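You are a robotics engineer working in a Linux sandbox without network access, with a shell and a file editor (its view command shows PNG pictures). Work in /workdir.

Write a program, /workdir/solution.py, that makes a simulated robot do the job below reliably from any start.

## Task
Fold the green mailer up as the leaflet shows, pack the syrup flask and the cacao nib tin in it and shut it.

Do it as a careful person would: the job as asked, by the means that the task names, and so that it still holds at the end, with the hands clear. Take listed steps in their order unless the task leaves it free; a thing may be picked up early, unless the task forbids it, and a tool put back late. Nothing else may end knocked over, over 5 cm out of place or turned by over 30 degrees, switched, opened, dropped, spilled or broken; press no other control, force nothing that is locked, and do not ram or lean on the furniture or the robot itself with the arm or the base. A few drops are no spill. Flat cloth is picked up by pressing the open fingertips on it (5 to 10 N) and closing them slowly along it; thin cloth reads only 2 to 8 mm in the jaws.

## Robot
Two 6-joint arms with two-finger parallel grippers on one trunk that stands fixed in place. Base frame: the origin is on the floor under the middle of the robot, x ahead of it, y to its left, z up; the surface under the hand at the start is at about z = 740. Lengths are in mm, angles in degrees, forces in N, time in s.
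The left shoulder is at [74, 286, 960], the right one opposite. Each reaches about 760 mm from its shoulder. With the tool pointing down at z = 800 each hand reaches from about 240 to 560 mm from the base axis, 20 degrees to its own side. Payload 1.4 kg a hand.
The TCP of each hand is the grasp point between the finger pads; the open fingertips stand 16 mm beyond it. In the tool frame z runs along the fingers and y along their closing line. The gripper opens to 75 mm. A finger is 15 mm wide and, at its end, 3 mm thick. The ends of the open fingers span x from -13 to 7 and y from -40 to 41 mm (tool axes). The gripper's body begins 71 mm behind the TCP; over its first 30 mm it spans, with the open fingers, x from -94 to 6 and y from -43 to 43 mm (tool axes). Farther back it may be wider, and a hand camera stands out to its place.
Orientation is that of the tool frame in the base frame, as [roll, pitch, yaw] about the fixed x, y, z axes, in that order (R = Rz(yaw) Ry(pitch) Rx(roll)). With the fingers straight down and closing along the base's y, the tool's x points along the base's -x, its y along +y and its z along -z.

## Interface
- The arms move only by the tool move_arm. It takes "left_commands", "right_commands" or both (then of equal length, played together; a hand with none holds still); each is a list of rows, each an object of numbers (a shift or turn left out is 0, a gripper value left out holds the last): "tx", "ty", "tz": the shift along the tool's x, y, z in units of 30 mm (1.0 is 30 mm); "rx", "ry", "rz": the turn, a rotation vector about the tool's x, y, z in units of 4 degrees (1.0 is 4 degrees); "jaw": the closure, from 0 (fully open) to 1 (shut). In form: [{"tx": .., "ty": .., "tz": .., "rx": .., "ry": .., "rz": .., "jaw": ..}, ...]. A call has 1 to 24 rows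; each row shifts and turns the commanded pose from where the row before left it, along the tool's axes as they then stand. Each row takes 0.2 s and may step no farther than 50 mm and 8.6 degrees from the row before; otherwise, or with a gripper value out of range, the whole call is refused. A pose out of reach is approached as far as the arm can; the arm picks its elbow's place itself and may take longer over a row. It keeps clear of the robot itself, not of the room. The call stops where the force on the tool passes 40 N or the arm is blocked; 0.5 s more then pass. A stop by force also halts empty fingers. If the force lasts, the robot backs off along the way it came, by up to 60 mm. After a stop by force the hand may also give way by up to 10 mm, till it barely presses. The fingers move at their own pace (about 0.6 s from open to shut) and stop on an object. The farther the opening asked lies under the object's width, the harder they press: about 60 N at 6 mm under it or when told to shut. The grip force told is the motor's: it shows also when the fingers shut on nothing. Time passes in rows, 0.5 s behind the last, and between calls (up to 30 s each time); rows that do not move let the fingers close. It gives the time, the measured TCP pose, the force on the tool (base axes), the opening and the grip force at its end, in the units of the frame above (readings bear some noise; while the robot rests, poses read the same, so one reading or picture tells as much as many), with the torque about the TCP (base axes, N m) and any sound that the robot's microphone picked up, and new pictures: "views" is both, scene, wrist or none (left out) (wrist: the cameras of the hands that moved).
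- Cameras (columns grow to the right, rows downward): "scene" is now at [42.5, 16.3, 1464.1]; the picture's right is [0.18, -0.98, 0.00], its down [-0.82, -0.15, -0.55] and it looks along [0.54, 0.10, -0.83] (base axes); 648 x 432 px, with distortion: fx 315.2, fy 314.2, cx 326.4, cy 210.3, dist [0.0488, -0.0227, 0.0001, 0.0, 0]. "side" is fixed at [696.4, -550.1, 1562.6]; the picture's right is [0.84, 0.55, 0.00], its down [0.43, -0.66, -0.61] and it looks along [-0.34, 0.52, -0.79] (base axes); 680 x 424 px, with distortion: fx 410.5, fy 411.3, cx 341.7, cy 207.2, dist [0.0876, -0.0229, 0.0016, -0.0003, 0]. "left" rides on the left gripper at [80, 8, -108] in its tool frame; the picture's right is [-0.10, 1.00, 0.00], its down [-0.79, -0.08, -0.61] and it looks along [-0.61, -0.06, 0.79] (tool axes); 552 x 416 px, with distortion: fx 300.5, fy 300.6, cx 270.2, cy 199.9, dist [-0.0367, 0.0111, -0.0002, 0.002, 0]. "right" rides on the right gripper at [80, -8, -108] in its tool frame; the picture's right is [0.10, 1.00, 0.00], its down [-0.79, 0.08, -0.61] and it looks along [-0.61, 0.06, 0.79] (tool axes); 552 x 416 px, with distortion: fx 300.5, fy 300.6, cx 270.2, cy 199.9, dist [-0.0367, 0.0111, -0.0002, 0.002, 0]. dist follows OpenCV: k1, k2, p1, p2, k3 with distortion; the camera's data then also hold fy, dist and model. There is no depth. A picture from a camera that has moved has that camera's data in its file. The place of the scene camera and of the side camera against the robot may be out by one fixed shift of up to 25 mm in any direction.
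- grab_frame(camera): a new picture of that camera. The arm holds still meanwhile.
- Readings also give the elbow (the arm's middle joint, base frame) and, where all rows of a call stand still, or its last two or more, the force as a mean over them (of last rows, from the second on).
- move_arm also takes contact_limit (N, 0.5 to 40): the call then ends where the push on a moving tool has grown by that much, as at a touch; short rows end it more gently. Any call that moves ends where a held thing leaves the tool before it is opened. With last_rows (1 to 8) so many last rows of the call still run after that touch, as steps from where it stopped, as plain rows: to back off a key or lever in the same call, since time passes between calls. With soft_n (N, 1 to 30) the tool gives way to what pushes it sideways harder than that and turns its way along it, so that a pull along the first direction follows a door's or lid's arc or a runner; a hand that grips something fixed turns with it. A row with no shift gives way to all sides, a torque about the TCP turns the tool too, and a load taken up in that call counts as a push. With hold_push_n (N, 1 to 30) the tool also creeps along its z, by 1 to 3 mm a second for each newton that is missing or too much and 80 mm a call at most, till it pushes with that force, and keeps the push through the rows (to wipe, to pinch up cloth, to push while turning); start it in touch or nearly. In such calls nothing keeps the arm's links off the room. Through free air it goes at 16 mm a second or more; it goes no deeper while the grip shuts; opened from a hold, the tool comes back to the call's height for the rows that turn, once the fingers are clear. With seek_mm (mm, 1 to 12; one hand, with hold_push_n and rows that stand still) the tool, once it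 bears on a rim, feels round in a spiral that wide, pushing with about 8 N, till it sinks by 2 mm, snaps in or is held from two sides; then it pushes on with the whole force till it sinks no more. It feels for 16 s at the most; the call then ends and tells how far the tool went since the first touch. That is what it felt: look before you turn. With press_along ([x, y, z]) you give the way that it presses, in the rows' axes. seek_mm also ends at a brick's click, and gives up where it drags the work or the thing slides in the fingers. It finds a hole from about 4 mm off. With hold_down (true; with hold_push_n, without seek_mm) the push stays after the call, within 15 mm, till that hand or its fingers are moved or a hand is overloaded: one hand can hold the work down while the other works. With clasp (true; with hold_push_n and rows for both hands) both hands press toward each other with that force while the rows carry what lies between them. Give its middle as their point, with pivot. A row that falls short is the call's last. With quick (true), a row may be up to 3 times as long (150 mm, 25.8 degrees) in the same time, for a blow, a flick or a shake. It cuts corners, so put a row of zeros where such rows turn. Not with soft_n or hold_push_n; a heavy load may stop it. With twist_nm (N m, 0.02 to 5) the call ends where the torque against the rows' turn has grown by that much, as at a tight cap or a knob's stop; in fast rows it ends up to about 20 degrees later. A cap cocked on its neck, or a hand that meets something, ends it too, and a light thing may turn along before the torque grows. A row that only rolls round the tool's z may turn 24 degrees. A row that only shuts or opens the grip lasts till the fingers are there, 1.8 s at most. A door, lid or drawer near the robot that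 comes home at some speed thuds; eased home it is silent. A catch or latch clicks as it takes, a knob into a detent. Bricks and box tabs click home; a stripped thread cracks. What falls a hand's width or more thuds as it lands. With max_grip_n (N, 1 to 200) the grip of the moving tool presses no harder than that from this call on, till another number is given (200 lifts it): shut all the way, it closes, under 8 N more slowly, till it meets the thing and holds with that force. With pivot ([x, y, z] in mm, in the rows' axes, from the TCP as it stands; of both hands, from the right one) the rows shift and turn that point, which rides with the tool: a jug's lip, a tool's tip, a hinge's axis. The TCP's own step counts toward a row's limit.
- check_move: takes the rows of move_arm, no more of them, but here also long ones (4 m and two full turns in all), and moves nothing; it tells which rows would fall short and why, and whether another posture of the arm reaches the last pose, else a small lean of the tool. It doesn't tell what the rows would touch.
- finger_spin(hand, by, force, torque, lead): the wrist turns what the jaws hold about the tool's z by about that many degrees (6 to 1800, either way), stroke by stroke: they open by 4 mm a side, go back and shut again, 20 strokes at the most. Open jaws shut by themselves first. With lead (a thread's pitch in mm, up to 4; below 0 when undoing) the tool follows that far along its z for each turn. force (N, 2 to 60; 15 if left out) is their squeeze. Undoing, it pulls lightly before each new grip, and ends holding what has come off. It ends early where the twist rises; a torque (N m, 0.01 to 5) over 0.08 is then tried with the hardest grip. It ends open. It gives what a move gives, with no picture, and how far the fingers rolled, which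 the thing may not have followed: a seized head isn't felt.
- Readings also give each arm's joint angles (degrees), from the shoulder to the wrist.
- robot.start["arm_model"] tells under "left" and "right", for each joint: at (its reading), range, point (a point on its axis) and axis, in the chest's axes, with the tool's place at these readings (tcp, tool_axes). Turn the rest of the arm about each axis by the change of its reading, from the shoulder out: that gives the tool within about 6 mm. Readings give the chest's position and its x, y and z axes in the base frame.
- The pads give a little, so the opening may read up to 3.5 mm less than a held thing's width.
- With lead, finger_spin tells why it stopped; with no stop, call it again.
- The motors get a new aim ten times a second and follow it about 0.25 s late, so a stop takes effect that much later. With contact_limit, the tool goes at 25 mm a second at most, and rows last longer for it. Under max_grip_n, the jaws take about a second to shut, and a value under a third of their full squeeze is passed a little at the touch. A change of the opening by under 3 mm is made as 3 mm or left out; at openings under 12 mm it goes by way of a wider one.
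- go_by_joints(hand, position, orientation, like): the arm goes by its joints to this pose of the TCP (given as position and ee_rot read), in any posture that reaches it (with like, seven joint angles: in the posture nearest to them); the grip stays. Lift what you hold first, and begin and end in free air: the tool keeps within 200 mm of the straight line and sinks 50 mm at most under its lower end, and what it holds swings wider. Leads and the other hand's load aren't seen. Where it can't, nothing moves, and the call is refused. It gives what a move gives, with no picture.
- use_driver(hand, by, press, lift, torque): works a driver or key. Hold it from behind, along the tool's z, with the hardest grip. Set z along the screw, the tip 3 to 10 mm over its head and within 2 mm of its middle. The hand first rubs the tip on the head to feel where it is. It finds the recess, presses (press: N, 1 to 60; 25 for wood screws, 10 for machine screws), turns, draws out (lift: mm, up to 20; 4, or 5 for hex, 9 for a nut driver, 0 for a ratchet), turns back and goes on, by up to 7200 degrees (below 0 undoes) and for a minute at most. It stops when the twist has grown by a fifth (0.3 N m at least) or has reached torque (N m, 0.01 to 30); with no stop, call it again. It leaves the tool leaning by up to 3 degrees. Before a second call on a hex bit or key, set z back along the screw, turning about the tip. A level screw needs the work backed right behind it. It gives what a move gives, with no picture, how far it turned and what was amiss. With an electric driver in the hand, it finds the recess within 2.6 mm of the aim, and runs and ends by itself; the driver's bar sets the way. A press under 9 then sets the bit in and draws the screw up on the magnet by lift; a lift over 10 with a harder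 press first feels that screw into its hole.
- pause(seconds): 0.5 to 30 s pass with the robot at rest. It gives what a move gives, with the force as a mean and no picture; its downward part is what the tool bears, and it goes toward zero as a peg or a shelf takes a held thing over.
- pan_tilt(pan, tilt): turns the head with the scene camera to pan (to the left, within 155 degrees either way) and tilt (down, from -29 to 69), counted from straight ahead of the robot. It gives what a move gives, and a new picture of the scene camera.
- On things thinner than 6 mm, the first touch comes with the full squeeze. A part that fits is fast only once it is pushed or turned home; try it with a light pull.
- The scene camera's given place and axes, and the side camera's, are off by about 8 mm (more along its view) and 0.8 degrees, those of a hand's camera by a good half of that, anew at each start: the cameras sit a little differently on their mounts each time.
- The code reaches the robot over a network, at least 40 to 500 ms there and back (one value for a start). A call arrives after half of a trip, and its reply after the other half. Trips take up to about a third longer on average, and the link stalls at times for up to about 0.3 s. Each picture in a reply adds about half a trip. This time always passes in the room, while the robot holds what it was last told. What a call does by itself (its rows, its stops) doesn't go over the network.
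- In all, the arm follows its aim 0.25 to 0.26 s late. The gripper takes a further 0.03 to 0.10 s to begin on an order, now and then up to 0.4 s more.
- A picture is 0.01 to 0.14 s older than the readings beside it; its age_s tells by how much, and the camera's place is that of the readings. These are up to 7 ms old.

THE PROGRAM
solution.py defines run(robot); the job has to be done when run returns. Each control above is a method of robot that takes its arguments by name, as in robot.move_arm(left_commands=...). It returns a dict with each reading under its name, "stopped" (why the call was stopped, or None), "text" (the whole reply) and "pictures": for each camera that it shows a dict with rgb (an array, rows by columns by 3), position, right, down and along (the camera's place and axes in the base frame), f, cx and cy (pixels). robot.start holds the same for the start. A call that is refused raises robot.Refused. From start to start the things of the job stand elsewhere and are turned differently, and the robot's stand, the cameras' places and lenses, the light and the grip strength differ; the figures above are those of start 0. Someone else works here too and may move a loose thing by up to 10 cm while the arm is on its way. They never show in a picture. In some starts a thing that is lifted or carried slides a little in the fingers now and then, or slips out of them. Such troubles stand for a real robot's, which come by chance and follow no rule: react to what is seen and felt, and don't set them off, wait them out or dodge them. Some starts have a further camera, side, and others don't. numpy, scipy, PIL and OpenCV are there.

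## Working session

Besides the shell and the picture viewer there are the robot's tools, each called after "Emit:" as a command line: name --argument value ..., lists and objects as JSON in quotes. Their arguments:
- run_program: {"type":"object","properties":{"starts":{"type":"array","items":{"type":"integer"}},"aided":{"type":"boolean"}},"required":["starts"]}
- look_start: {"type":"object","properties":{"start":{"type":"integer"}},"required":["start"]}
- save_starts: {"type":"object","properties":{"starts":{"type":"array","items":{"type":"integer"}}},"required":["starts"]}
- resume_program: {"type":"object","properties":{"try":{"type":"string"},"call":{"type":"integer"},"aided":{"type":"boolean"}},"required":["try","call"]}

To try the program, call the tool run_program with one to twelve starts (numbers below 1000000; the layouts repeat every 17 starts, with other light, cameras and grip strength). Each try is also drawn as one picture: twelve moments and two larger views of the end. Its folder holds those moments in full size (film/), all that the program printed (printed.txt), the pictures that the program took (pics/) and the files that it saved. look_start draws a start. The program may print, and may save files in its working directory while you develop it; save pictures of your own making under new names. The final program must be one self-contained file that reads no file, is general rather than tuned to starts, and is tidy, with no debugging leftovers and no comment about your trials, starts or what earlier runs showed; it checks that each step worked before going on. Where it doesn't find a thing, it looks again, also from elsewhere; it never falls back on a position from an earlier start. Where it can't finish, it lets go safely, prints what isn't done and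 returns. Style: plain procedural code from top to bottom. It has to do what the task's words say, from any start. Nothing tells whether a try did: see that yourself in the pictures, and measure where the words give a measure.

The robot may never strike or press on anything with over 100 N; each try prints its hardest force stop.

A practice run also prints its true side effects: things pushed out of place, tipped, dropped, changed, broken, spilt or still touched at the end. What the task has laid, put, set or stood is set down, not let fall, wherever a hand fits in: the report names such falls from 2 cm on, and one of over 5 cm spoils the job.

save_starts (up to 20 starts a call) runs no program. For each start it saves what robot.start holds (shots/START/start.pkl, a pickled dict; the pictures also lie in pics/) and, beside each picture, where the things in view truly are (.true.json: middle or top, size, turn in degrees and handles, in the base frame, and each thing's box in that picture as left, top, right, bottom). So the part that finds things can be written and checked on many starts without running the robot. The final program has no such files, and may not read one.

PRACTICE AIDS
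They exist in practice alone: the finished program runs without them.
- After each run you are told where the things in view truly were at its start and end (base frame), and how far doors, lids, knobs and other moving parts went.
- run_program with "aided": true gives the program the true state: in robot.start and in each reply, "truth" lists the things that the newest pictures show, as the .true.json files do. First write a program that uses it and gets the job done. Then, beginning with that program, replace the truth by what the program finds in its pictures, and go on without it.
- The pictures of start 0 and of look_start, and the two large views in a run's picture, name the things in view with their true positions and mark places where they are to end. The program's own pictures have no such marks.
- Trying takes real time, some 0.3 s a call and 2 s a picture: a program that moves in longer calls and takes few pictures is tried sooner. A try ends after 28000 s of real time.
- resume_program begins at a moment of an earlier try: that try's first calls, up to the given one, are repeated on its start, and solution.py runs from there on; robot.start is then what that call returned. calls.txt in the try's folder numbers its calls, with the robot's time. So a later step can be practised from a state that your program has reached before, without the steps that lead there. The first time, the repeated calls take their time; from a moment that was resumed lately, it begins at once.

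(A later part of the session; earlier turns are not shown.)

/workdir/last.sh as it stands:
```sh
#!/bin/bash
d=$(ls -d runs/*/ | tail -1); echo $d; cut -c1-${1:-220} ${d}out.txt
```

```bash
cd /workdir; ./last.sh 200
```

```text
runs/021_start1/
hold t 50.9 | r [16.6 14.1 10.6] lag [ 3.4 -6.1 -3.6] F [-1.   1.5 14.8] o 70 | box(377,31,741,-87,t0)
TRY fw 0
down t 52.7 | l [ -27.5 -135.4    3.2] lag [ 2.5  2.4 -1.2] F [-2.  -1.9 10.9] o 0 | box(377,31,741,-87,t0)
edge t 54.3 | l [ -30.4 -126.9    2.9] lag [ 5.4 -0.1  0.4] F [-2.  -6.2  3.9] o 0 | box(378,31,741,-87,t0)
6 t 55.7 | l [ -30.5 -126.7    7. ] lag [5.5 0.1 3.6] F [-0.4 -3.6 -0.8] o 0 | box(378,31,741,-87,t0) fw=3
      3.0 6.605340940978056
20 t 57.1 | l [ -20.5 -109.6   31.4] lag [ -4.5 -13.2  -4. ] F [-0.  -0.5 -0.9] o 0 | box(378,31,741,-87,t0)
      0.8 14.488629902223694
off t 58.8 | l [ -22.3 -134.2   35. ] lag [-2.7 -1.7  1.2] F [ 0.2  0.6 -1. ] o 0 | box(378,31,741,-87,t0)
TRY fw 1
down t 60.4 | l [ -27.3 -137.     3.3] lag [ 2.3  4.  -1.3] F [-0.4 -2.1  9.4] o 0 | box(378,31,741,-87,t0)
edge t 62.0 | l [ -29.  -125.9    3.4] lag [ 4.  -1.1 -0.1] F [ 0.2 -4.6  4.9] o 0 | box(378,31,741,-87,t0)
6 t 63.5 | l [ -29.4 -125.9    7.1] lag [ 4.4 -0.7  3.5] F [-0.8 -1.9 -1. ] o 0 | box(378,31,741,-87,t0) fw=3
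      2.8 5.658114149627677
20 t 64.9 | l [ -18.7 -109.2   30.8] lag [ -6.3 -13.5  -3.5] F [ 0.1 -1.2 -0.2] o 0 | box(378,31,741,-87,t0)
      0.7 15.319247463397717
off t 66.5 | l [ -23.1 -134.4   35.8] lag [-1.9 -1.5  0.4] F [ 1.   0.7 -0.9] o 0 | box(378,31,741,-87,t0)
TRY fw 2
down t 68.2 | l [ -27.8 -136.4    3.4] lag [ 2.8  3.4 -1.4] F [ 0.4 -2.   6.4] o 0 | box(378,31,741,-87,t0)
edge t 69.8 | l [ -29.5 -125.2    3.6] lag [ 4.5 -1.8 -0.2] F [-0.1 -5.3  4.5] o 0 | box(379,31,741,-87,t0)
6 t 71.2 | l [ -29.7 -125.4    8.2] lag [ 4.7 -1.3  2.6] F [ 2.  -0.9 -3.1] o 0 | box(379,31,741,-87,t0) fw=3
      3.2 5.510604165114119
20 t 72.6 | l [ -21.2 -108.7   31.6] lag [ -3.8 -14.   -4.1] F [-1.9 -1.2 -0.2] o 0 | box(379,31,741,-87,t0)
      1.0 15.125605790281982
off t 74.2 | l [ -22.7 -134.2   36.1] lag [-2.3 -1.7  0.2] F [0.8 0.2 0.2] o 0 | box(379,31,741,-87,t0)
free t 79.6 | l [-302.2  -81.   198.4] lag [-1.7  0.6  1.6] F [-0.3  0.2  0. ] o 0 | r [23.6  6.7 94.1] lag [-3.6  1.3  5.9] F [ 0.7 -0.4 -0.3] o 0 | box(377,31,742,-87,t0)
hold t 85.8 | l [20.6 10.2  6.4] lag [-0.6 -0.2 -1.4] F [ 1.9  1.2 12. ] o 60 | box(377,31,741,-87,t0)
TRY row 0
down t 87.9 | r [244.5  -3.8   2.9] lag [-0.3  3.8 -0.9] F [1.3 0.5 8.5] o 0 | box(377,31,741,-87,t0)
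edge t 89.3 | r [238.   -5.3   3.7] lag [ 0.2  5.3 -0.8] F [2.5 1.6 0.2] o 0 | box(376,31,741,-88,t0)
4 t 90.7 | r [238.4  -7.1   8.5] lag [-0.5  7.1  4.5] F [ 1.4 -0.2 -0.9] o 0 | box(376,31,741,-88,t0) row=2
      1.6 8.417288448952881
14 t 92.3 | r [225.3  -0.6  36.9] lag [8.6 0.6 1. ] F [ 0.4 -0.8 -0.5] o 0 | box(376,31,741,-88,t0)
      0.3 8.680735821660317
28 t 94.4 | r [211.8  -3.7  68.1] lag [9.5 3.7 2.8] F [ 0.3  0.6 -0.5] o 0 | box(376,31,741,-88,t0)
      0.3 10.528022207566297
46 t 96.4 | r [185.4  -4.9 102.6] lag [8.5 4.9 4.6] F [-0.6 -0.4 -1.5] o 0 | box(376,31,741,-88,t0)
      0.3 10.856659901989806
off t 97.8 | r [204.2  -2.2 116.1] lag [-0.6  2.2  5.1] F [-0.4 -1.6 -1. ] o 0 | box(376,31,741,-88,t0)
TRY row 1
down t 100.8 | r [244.8  -2.7   3. ] lag [-0.6  2.7 -1. ] F [-0.6 -1.6  5. ] o 0 | box(376,31,741,-88,t0)
edge t 102.2 | r [237.4  -4.4   3.3] lag [ 0.8  4.4 -0.3] F [ 3.8 -0.1  0.9] o 0 | box(376,32,741,-88,t0)
4 t 103.7 | r [237.6  -4.6  10.4] lag [0.2 4.6 2.7] F [ 1.4 -0.4 -1.9] o 0 | box(376,32,741,-88,t0) row=3
      2.6 5.332571183233974
14 t 105.3 | r [233.8  -5.6  34.2] lag [0.1 5.6 3.8] F [ 2.8  0.  -0.8] o 0 | box(376,32,741,-88,t0) riw=5 row=8 rwt=6
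      7.9 6.76066668871252
28 t 107.3 | r [220.2  -3.6  65.6] lag [1.  3.6 5.4] F [ 2.3 -2.1  0.3] o 0 | box(376,32,741,-88,t0) riw=10 row=17 rwt=11
      16.9 6.588194034037192
46 t 109.4 | r [192.4  -5.7  98.9] lag [1.6 5.7 8.4] F [ 1.6 -0.2  0. ] o 0 | box(376,32,741,-88,t0) riw=10 row=36 rwt=11
      36.0 10.227083562200152
off t 110.8 | r [204.1  -1.4 117.7] lag [-0.5  1.4  3.7] F [-2.   0.5 -1. ] o 0 | box(376,32,741,-88,t0) row=9
wait t 113.5 | box(376,32,741,-88,t0) row=9
```

```bash
cd /workdir && ls && cat core.py
```

```text
L.py
__pycache__
cal.pkl
cam.py
core.py
dev.py
dry.py
drydir
e1.py
fitk.py
geo.py
last.sh
lib0.py
mk.sh
model.py
mont.py
pics
runs
shots
solution.py
start0
t.py
t2.py
truth.py
v
vis0.py
from collections import namedtuple

import cv2
import numpy as np
from scipy.optimize import least_squares
from scipy.spatial.transform import Rotation

HANDS = ('left', 'right')
TABLE = 740.0
CARD = 2.8
S = {}


# ---------------------------------------------------------------- geometry

def vec(*a):
    return np.array(a, float)


def norm(v):
    return float(np.linalg.norm(v))


def unit(v):
    return np.asarray(v, float) / norm(v)


def rv(v):
    return cv2.Rodrigues(np.radians(np.asarray(v, float)))[0]


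def rlog(R):
    return Rotation.from_matrix(R).as_rotvec(degrees=True)


def rot(axis, angle):
    a = np.radians(np.asarray(angle, float))
    i, j = (axis + 1) % 3, (axis + 2) % 3
    R = np.zeros(a.shape + (3, 3))
    R[..., axis, axis] = 1
    R[..., i, i] = R[..., j, j] = np.cos(a)
    R[..., j, i] = np.sin(a)
    R[..., i, j] = -np.sin(a)
    return R


def frame(z, x):
    z = unit(z)
    x = unit(np.asarray(x, float) - z * (z @ x))
    return np.column_stack([x, np.cross(z, x), z])


def compose(a, b):
    return a[0] + a[1] @ b[0], a[1] @ b[1]


def invert(a):
    return -a[1].T @ a[0], a[1].T


def blend(a, b, f):
    return a[0] + (b[0] - a[0]) * f, a[1] @ rv(rlog(a[1].T @ b[1]) * f)


# ---------------------------------------------------------------- arms

DOWN = frame([0, 0, -1], vec(-1, 0, 0))
TIP = vec(44, 0, 182.3)
LIMITS = np.array([[-148, 173], [-88, 118], [2, 175], [-88, 88], [2, 178], [-118, 118]], float)
STIFFNESS = vec(80, 80, 80, 10, 10, 10)
# place and turn of a working point of the hand, the force that it exerts, and that point from the fingertips
Spot = namedtuple('Spot', 'p R push point')
# joint offsets, sag per N m, shift of the arm's foot, shift and turn of its camera
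ARM_MEAN = vec(0, 0, 0, 0, 0, 0, 0, .05, .3, .7, .5, 0, 0, 0, 0, 0, 0, 0, 0, 0, 0)
ARM_SPREAD = vec(1, 1, 2, 3, 3, 3, .01, .15, .3, .8, .8, .01, 7, 4, 3, 5, 5, 5, .4, .4, .4)


def side(hand):
    return 1 if hand == 'left' else -1


def chain(hand, q):
    """Fingertip poses, joint places and joint axes for rows of joint angles."""
    s = side(hand)
    q = np.atleast_2d(q)
    links = [[60, 300 * s, 960], [20, 0, 0], [0, 0, 264], [-60, 0, 245], [0, 0, -74], [0, 0, 0]]
    signs = vec(-s, 1, 1, 1, s, s)
    angles = (q - [0, 0, 0, 180, 90, 0]) * signs
    p, R, places, axes = np.zeros((len(q), 3)), np.tile(np.eye(3), (len(q), 1, 1)), [], []
    for k, axis in enumerate((2, 1, 1, 1, 0, 2)):
        p = p + R @ vec(*links[k])
        R = R @ rot(axis, angles[:, k])
        places.append(p)
        axes.append(R[:, :, axis] * signs[k])
    R = R @ DOWN
    return p + R @ TIP, R, np.stack(places, 1), np.stack(axes, 1)


def ik(hand, pose):
    """Joint angles for a fingertip pose, and their margin to the limits."""
    s = side(hand)
    w = pose[0] - pose[1] @ TIP - [60, s * 300, 960]
    heading = np.degrees(np.arctan2(w[1], w[0]))
    M = rot(2, -heading) @ pose[1] @ DOWN.T
    pitch = np.arctan2(M[0, 2], M[2, 2])
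    swing = np.degrees(np.arcsin(np.clip(-M[1, 2], -1, 1)))
    roll = np.degrees(np.arctan2(M[1, 0], M[1, 1]))
    r, z = np.hypot(w[0], w[1]) - 20 + 74 * np.sin(pitch), w[2] + 74 * np.cos(pitch)
    fore, d = np.hypot(60, 245), np.hypot(r, z)
    bend = np.arccos(np.clip((d * d - 264 ** 2 - fore ** 2) / (528 * fore), -1, 1))
    upper = np.degrees(np.arctan2(r, z) - np.arctan2(fore * np.sin(bend), 264 + fore * np.cos(bend)))
    elbow = np.degrees(bend + np.arctan2(60, 245))
    q = vec(-s * heading, upper, elbow, np.degrees(pitch) + 180 - upper - elbow, 90 + s * swing, s * roll)
    return q, min((q - LIMITS[:, 0]).min(), (LIMITS[:, 1] - q).min(), (264 + fore - d) / 2)


def true_poses(hand, q, x):
    """Where the fingertips really are at the joint readings q, given the arm's errors x."""
    _, R, O, A = chain(hand, q)
    load = np.zeros((len(O), 6))
    masses = [(1.2, (O[:, 1] + O[:, 2]) / 2, 2), (1.0, (O[:, 2] + O[:, 3]) / 2, 3),
              (.45, .3 * O[:, 3] + .7 * O[:, 4], 4), (1.1, O[:, 4] + R @ vec(5, 0, 55), 6)]
    for mass, place, k in masses:
        load[:, :k] += (np.cross(place[:, None] - O, [0, 0, -.00981 * mass]) * A).sum(-1)[:, :k]
    p, R, _, _ = chain(hand, q + x[:6] + x[6:12] * load)
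    return p + x[12:15], R


def corrected(hand, pose, bend=0):
    """The true pose at a pose as read; bend is a further turn of the joints."""
    q = ik(hand, pose)[0]
    p0, R0, _, _ = chain(hand, q)
    p, R = true_poses(hand, q + bend, S['arm'][hand])
    return pose[0] + p[0] - p0[0], R[0] @ R0[0].T @ pose[1]


def commanded(hand, spot):
    """What to command so that the soft arm gets to the spot and pushes there as the spot says."""
    pose = spot.p - spot.R @ spot.point, spot.R
    guess = pose[0], rv(rlog(pose[1]))
    for _ in range(4):
        p, R = corrected(hand, guess)
        guess = guess[0] + pose[0] - p, guess[1] @ rv(rlog(R.T @ pose[1]))
    q = ik(hand, guess)[0]
    p0, R0, O, A = chain(hand, q)
    torque = (np.cross(spot.p - O[0], spot.push) * A[0]).sum(1) / 1000
    p, R, _, _ = chain(hand, q + torque * (np.degrees(1 / STIFFNESS) + S['arm'][hand][6:12]))
    return guess[0] + p[0] - p0[0], R[0] @ R0[0].T @ guess[1]


def reading(hand, reply=None):
    reply = reply or S['reply']
    R = Rotation.from_euler('xyz', reply[hand + '_ee_rot'], degrees=True).as_matrix()
    return vec(*reply[hand + '_position']) + 16 * R[:, 2], R


def tip(hand):
    """The true pose of the fingertips, with what the load bends beyond the motors."""
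    pose = reading(hand)
    torque = STIFFNESS * np.radians(ik(hand, pose)[0] - ik(hand, S['command'][hand])[0])
    return corrected(hand, pose, torque * S['arm'][hand][6:12])


def here(hand):
    """The spot where the hand's working point is."""
    p, R = tip(hand)
    point = S['aim'][hand].point
    return Spot(p + R @ point, R, np.zeros(3), point)


def force(hand):
    return vec(*S['reply'][hand + '_ft_force'])


def rest_at_reading(hand):
    S['command'][hand] = reading(hand)
    S['aim'][hand] = here(hand)


def begin(robot):
    S.update(robot=robot, reply=robot.start, arm={h: ARM_MEAN.copy() for h in HANDS}, command={})
    S['aim'] = {h: Spot(None, None, None, np.zeros(3)) for h in HANDS}
    for h in HANDS:
        rest_at_reading(h)


def between(a, b, f):
    return Spot(*blend(a, b, f), a.push + (b.push - a.push) * f, a.point + (b.point - a.point) * f)


def rows_for(hand, spots):
    rows, (p, R) = [], S['command'][hand]
    for spot in spots:
        q, Q = commanded(hand, spot)
        step = np.r_[R.T @ (q - 16 * Q[:, 2] - p + 16 * R[:, 2]) / 30, rlog(R.T @ Q) / 4]
        rows.append(dict(zip(('tx', 'ty', 'tz', 'rx', 'ry', 'rz'), step.tolist())))
        p, R = q, Q
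    return rows, (p, R)


def move(step=35.0, gap=None, rest=0, **options):
    """Take one hand or both through lists of spots, in step; False if the call ended early."""
    paths = {h: options.pop(h) for h in HANDS if h in options}
    paths = {h: [S['aim'][h]] + (path if isinstance(path, list) else [path]) for h, path in paths.items()}
    legs = max(len(path) for path in paths.values())
    spots = {h: [] for h in paths}
    for k in range(1, legs):
        ends = {h: (path + path[-1:] * legs)[k - 1:k + 1] for h, path in paths.items()}
        n = 1
        for h, (a, b) in ends.items():
            c, d = commanded(h, a), commanded(h, b)
            n = max(n, norm(b.p - a.p) / step, norm(d[0] - c[0]) / max(step, 15), norm(rlog(c[1].T @ d[1])) / 7)
        for h, (a, b) in ends.items():
            spots[h] += [between(a, b, f) for f in np.linspace(0, 1, int(np.ceil(n)) + 1)[1:]]
    spots = {h: path + path[-1:] * rest for h, path in spots.items()}
    count = max(len(path) for path in spots.values())
    for first in range(0, count, 24):
        arguments = {k: v for k, v in options.items() if k != 'views' or first + 24 >= count}
        for h, path in spots.items():
            rows, S['command'][h] = rows_for(h, path[first:first + 24])
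            opening = gap.get(h) if isinstance(gap, dict) else gap
            if opening is not None:
                rows[0]['jaw'] = float(np.clip(1 - opening / 75, 0, 1))
            arguments[h + '_commands'], S['aim'][h] = rows, path[first:first + 24][-1]
        S['reply'] = reply = S['robot'].move_arm(**arguments)
        if reply['stopped'] or 'as far as the arm can' in reply['text']:
            for h in paths:
                rest_at_reading(h)
            return False
    return True


# ---------------------------------------------------------------- cameras

def camera_pose(picture):
    u, _, v = np.linalg.svd(np.column_stack([picture['right'], picture['down'], picture['along']]))
    return vec(*picture['position']), u @ v


def project(picture, pose, points):
    Y = (np.asarray(points, float) - pose[0]) @ pose[1]
    z = np.maximum(Y[..., 2], 5)
    x, y = Y[..., 0] / z, Y[..., 1] / z
    k1, k2, p1, p2, k3 = picture.get('dist', np.zeros(5))
    r = np.minimum(x * x + y * y, 2.5)
    g = 1 + r * (k1 + r * (k2 + r * k3))
    return np.stack([picture['f'] * (x * g + 2 * p1 * x * y + p2 * (r + 2 * x * x)) + picture['cx'],
                     picture.get('fy', picture['f']) * (y * g + p1 * (r + 2 * y * y) + 2 * p2 * x * y)
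                     + picture['cy']], -1)


def sample(image, uv):
    return cv2.remap(image, np.float32(uv[..., 0]), np.float32(uv[..., 1]), cv2.INTER_LINEAR)


def mount(hand, x):
    p, R = S['mount'][hand]
    return p + x[15:18], rv(x[18:21]) @ R


HALF = np.array([(0, -114.6), (7, -117.5), (10, -124.6), (93, -124.6), (93, -122.5), (120, -121), (143, -108),
                 (143, -62), (140, -58.8), (93, -58.8), (93, -57.2), (163.5, -57.2), (163.5, -53.2), (235.7, -50.8),
                 (235.7, 50.8), (163.5, 53.2), (163.5, 57.2), (93, 57.2), (93, 58.8), (140, 58.8), (143, 62),
                 (143, 108), (120, 121), (93, 122.5), (83, 127), (100, 131.7), (112.5, 138.3), (125, 148.7),
                 (135, 161), (142.5, 174), (142.5, 207.5), (83, 229), (83, 236), (77.7, 236), (77.7, 279),
                 (75.5, 288), (69, 295), (60, 297.3), (0, 297.3)], float)
OUTLINE = np.vstack([HALF, HALF[-2:0:-1] * [-1, 1]])


def rim(polygon, step=4.0):
    """Points along an anticlockwise polygon, and their outward normals."""
    points, normals = [], []
    for a, b in zip(polygon, np.roll(polygon, -1, 0)):
        n = int(norm(b - a) / step)
        for k in range(n):
            points.append([*(a + (b - a) * (k + .5) / n), 0])
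            normals.append(unit([b[1] - a[1], a[0] - b[0], 0]))
    return np.array(points), np.array(normals)


def fit_flat(picture, pose, search=10):
    """The camera's pose against the flat blank, from the blank's outline, with its information matrix."""
    p, R = pose
    image = cv2.GaussianBlur(picture['rgb'].astype(np.float32), (0, 0), .7)
    red = image[..., 0].copy()
    green = np.float32((image[..., 1] > 1.15 * red) & (image[..., 1] > 40))
    bright = np.float32((red > 100) & (image[..., 1] < 1.1 * red))
    edge, N = rim(OUTLINE)
    soft = cv2.GaussianBlur(green - bright, (0, 0), 3)
    turns = [R @ rv([a, b, 0]) for a in range(-search, search + 1) for b in range(-search, search + 1)]
    scores = [sample(soft, project(picture, (p, Q), np.stack([edge - 4 * N, edge + 4 * N]))) for Q in turns]
    R = turns[np.argmax([np.maximum(v[0], 0) @ np.maximum(-v[1], 0) for v in scores])]
    for reach in (14, 9, 5, 3, 3):
        P = edge + np.outer(((p - edge) * N).sum(1) < 0, [0, 0, CARD])
        uv = project(picture, (p, R), P)
        n = (project(picture, (p, R), P + np.cross([0, 0, 1], N)) - uv)[:, ::-1] * [1, -1]
        n *= (np.sign(((project(picture, (p, R), P + N) - uv) * n).sum(1)) / (np.hypot(*n.T) + 1e-9))[:, None]
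        s = np.arange(-reach - 4, reach + 4.1, .5)
        lines = uv[:, None] + s[None, :, None] * n[:, None]
        values = sample(red, lines)
        slope = values[:, 9:-7] - values[:, 7:-9]
        good = slope * (sample(green, lines)[:, :-16] > .9) * (sample(bright, lines)[:, 16:] > .9)
        i = np.arange(len(P))
        k = np.clip(np.argmax(good * np.exp(-(s[8:-8] / reach) ** 2 / 2), 1), 1, good.shape[1] - 2)
        ok = (good[i, k] > 12) & ((P - p) @ R[:, 2] > 30)
        if ok.sum() < 40:
            return None
        bend = np.minimum(slope[i, k - 1] - 2 * slope[i, k] + slope[i, k + 1], -1e-3)
        offset = s[8:-8][k] + .5 * np.clip(.5 * (slope[i, k - 1] - slope[i, k + 1]) / bend, -1, 1)
        found = uv + offset[:, None] * n

        def misses(x):
            d = project(picture, (p + x[:3], rv(x[3:]) @ R), P[ok]) - found[ok]
            return np.r_[(d * n[ok]).sum(1), x[:3] / 20, x[3:] / 5]

        fit = least_squares(misses, np.zeros(6), loss='cauchy', f_scale=reach / 4)
        p, R = p + fit.x[:3], rv(fit.x[3:]) @ R
    if np.median(abs(fit.fun)) > .7:
        return None
    spread = 2 * np.linalg.inv(fit.jac.T @ fit.jac) + np.diag([.5] * 3 + [.1] * 3) ** 2
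    return dict(pose=(p, R), count=int(ok.sum()), weight=np.linalg.cholesky(np.linalg.inv(spread)).T)


def fingertips(hand, reply):
    """Pairs of (point in the fingertip frame, its pixel) for the finger ends in a wrist picture."""
    picture, gap = reply['pictures'][hand], reply[hand + '_opening']
    pairs = []
    for y in ((-gap / 2 - 1, gap / 2 + 1) if gap > 20 else (0,)):
        point = vec(5.5, y, 0)
        u, v = np.int32(project(picture, S['mount'][hand], point)) - [45, 35]
        patch = cv2.GaussianBlur(picture['rgb'][v:v + 80, u:u + 90, 1].astype(np.float32), (0, 0), .6)
        patch = cv2.resize(patch, None, fx=4, fy=4, interpolation=cv2.INTER_CUBIC)
        dark = np.percentile(patch[-40:], 12)
        level = (dark + np.percentile(patch[:60], 40)) / 2
        for _ in range(2):
            count, labels, stats, _ = cv2.connectedComponentsWithStats(np.uint8(patch < level))
            rooted = [k for k in range(1, count) if stats[k, 1] + stats[k, 3] == len(patch) and stats[k, 1] > 24]
            if not rooted:
                break
            k = max(rooted, key=lambda j: stats[j, 4])
            top = stats[k, 1]
            columns = np.nonzero(labels[top:top + 10] == k)[1]
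            above = patch[top - 20:top - 8, int(columns.mean())].mean()
            level = (patch[top + 10:top + 24, int(columns.mean())].mean() + above) / 2
        else:
            if np.ptp(columns) < 56 and above > 1.4 * dark:
                pairs.append((point, vec(u + (columns.mean() + .5) / 4 - .5, v + top / 4 - .5)))
    return pairs


def box_frame(x):
    return vec(x[0], x[1], TABLE), rot(2, x[2])


def calibrate(views, tips, lenses, guess, spread):
    """Fit both arms' errors and the blank's place to wrist views of the blank and of the fingertips."""
    def unpack(y):
        arms = {h: ARM_MEAN + ARM_SPREAD * y[3 + 21 * k:24 + 21 * k] for k, h in enumerate(HANDS)}
        return guess + spread * y[:3], arms

    def misses(y):
        place, arms = unpack(y)
        out = []
        for h in HANDS:
            m = mount(h, arms[h])
            out += [(project(lenses[h], m, point) - pixel) / .7 for point, pixel in tips[h]]
            if views[h]:
                for view, *pose in zip(views[h], *true_poses(h, np.array([v['q'] for v in views[h]]), arms[h])):
                    p, R = compose(invert(box_frame(place)), compose(pose, m))
                    turn = np.degrees(cv2.Rodrigues(R @ view['pose'][1].T)[0][:, 0])
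                    out.append(view['weight'] @ np.r_[p - view['pose'][0], turn])
        r = np.concatenate(out)
        return np.r_[y, r / (1 + r * r / 4) ** .25]

    fit = least_squares(misses, np.zeros(45))
    S['place'], S['arm'] = unpack(fit.x)
    return float(np.sqrt(np.mean(fit.fun[45:] ** 2)))
```

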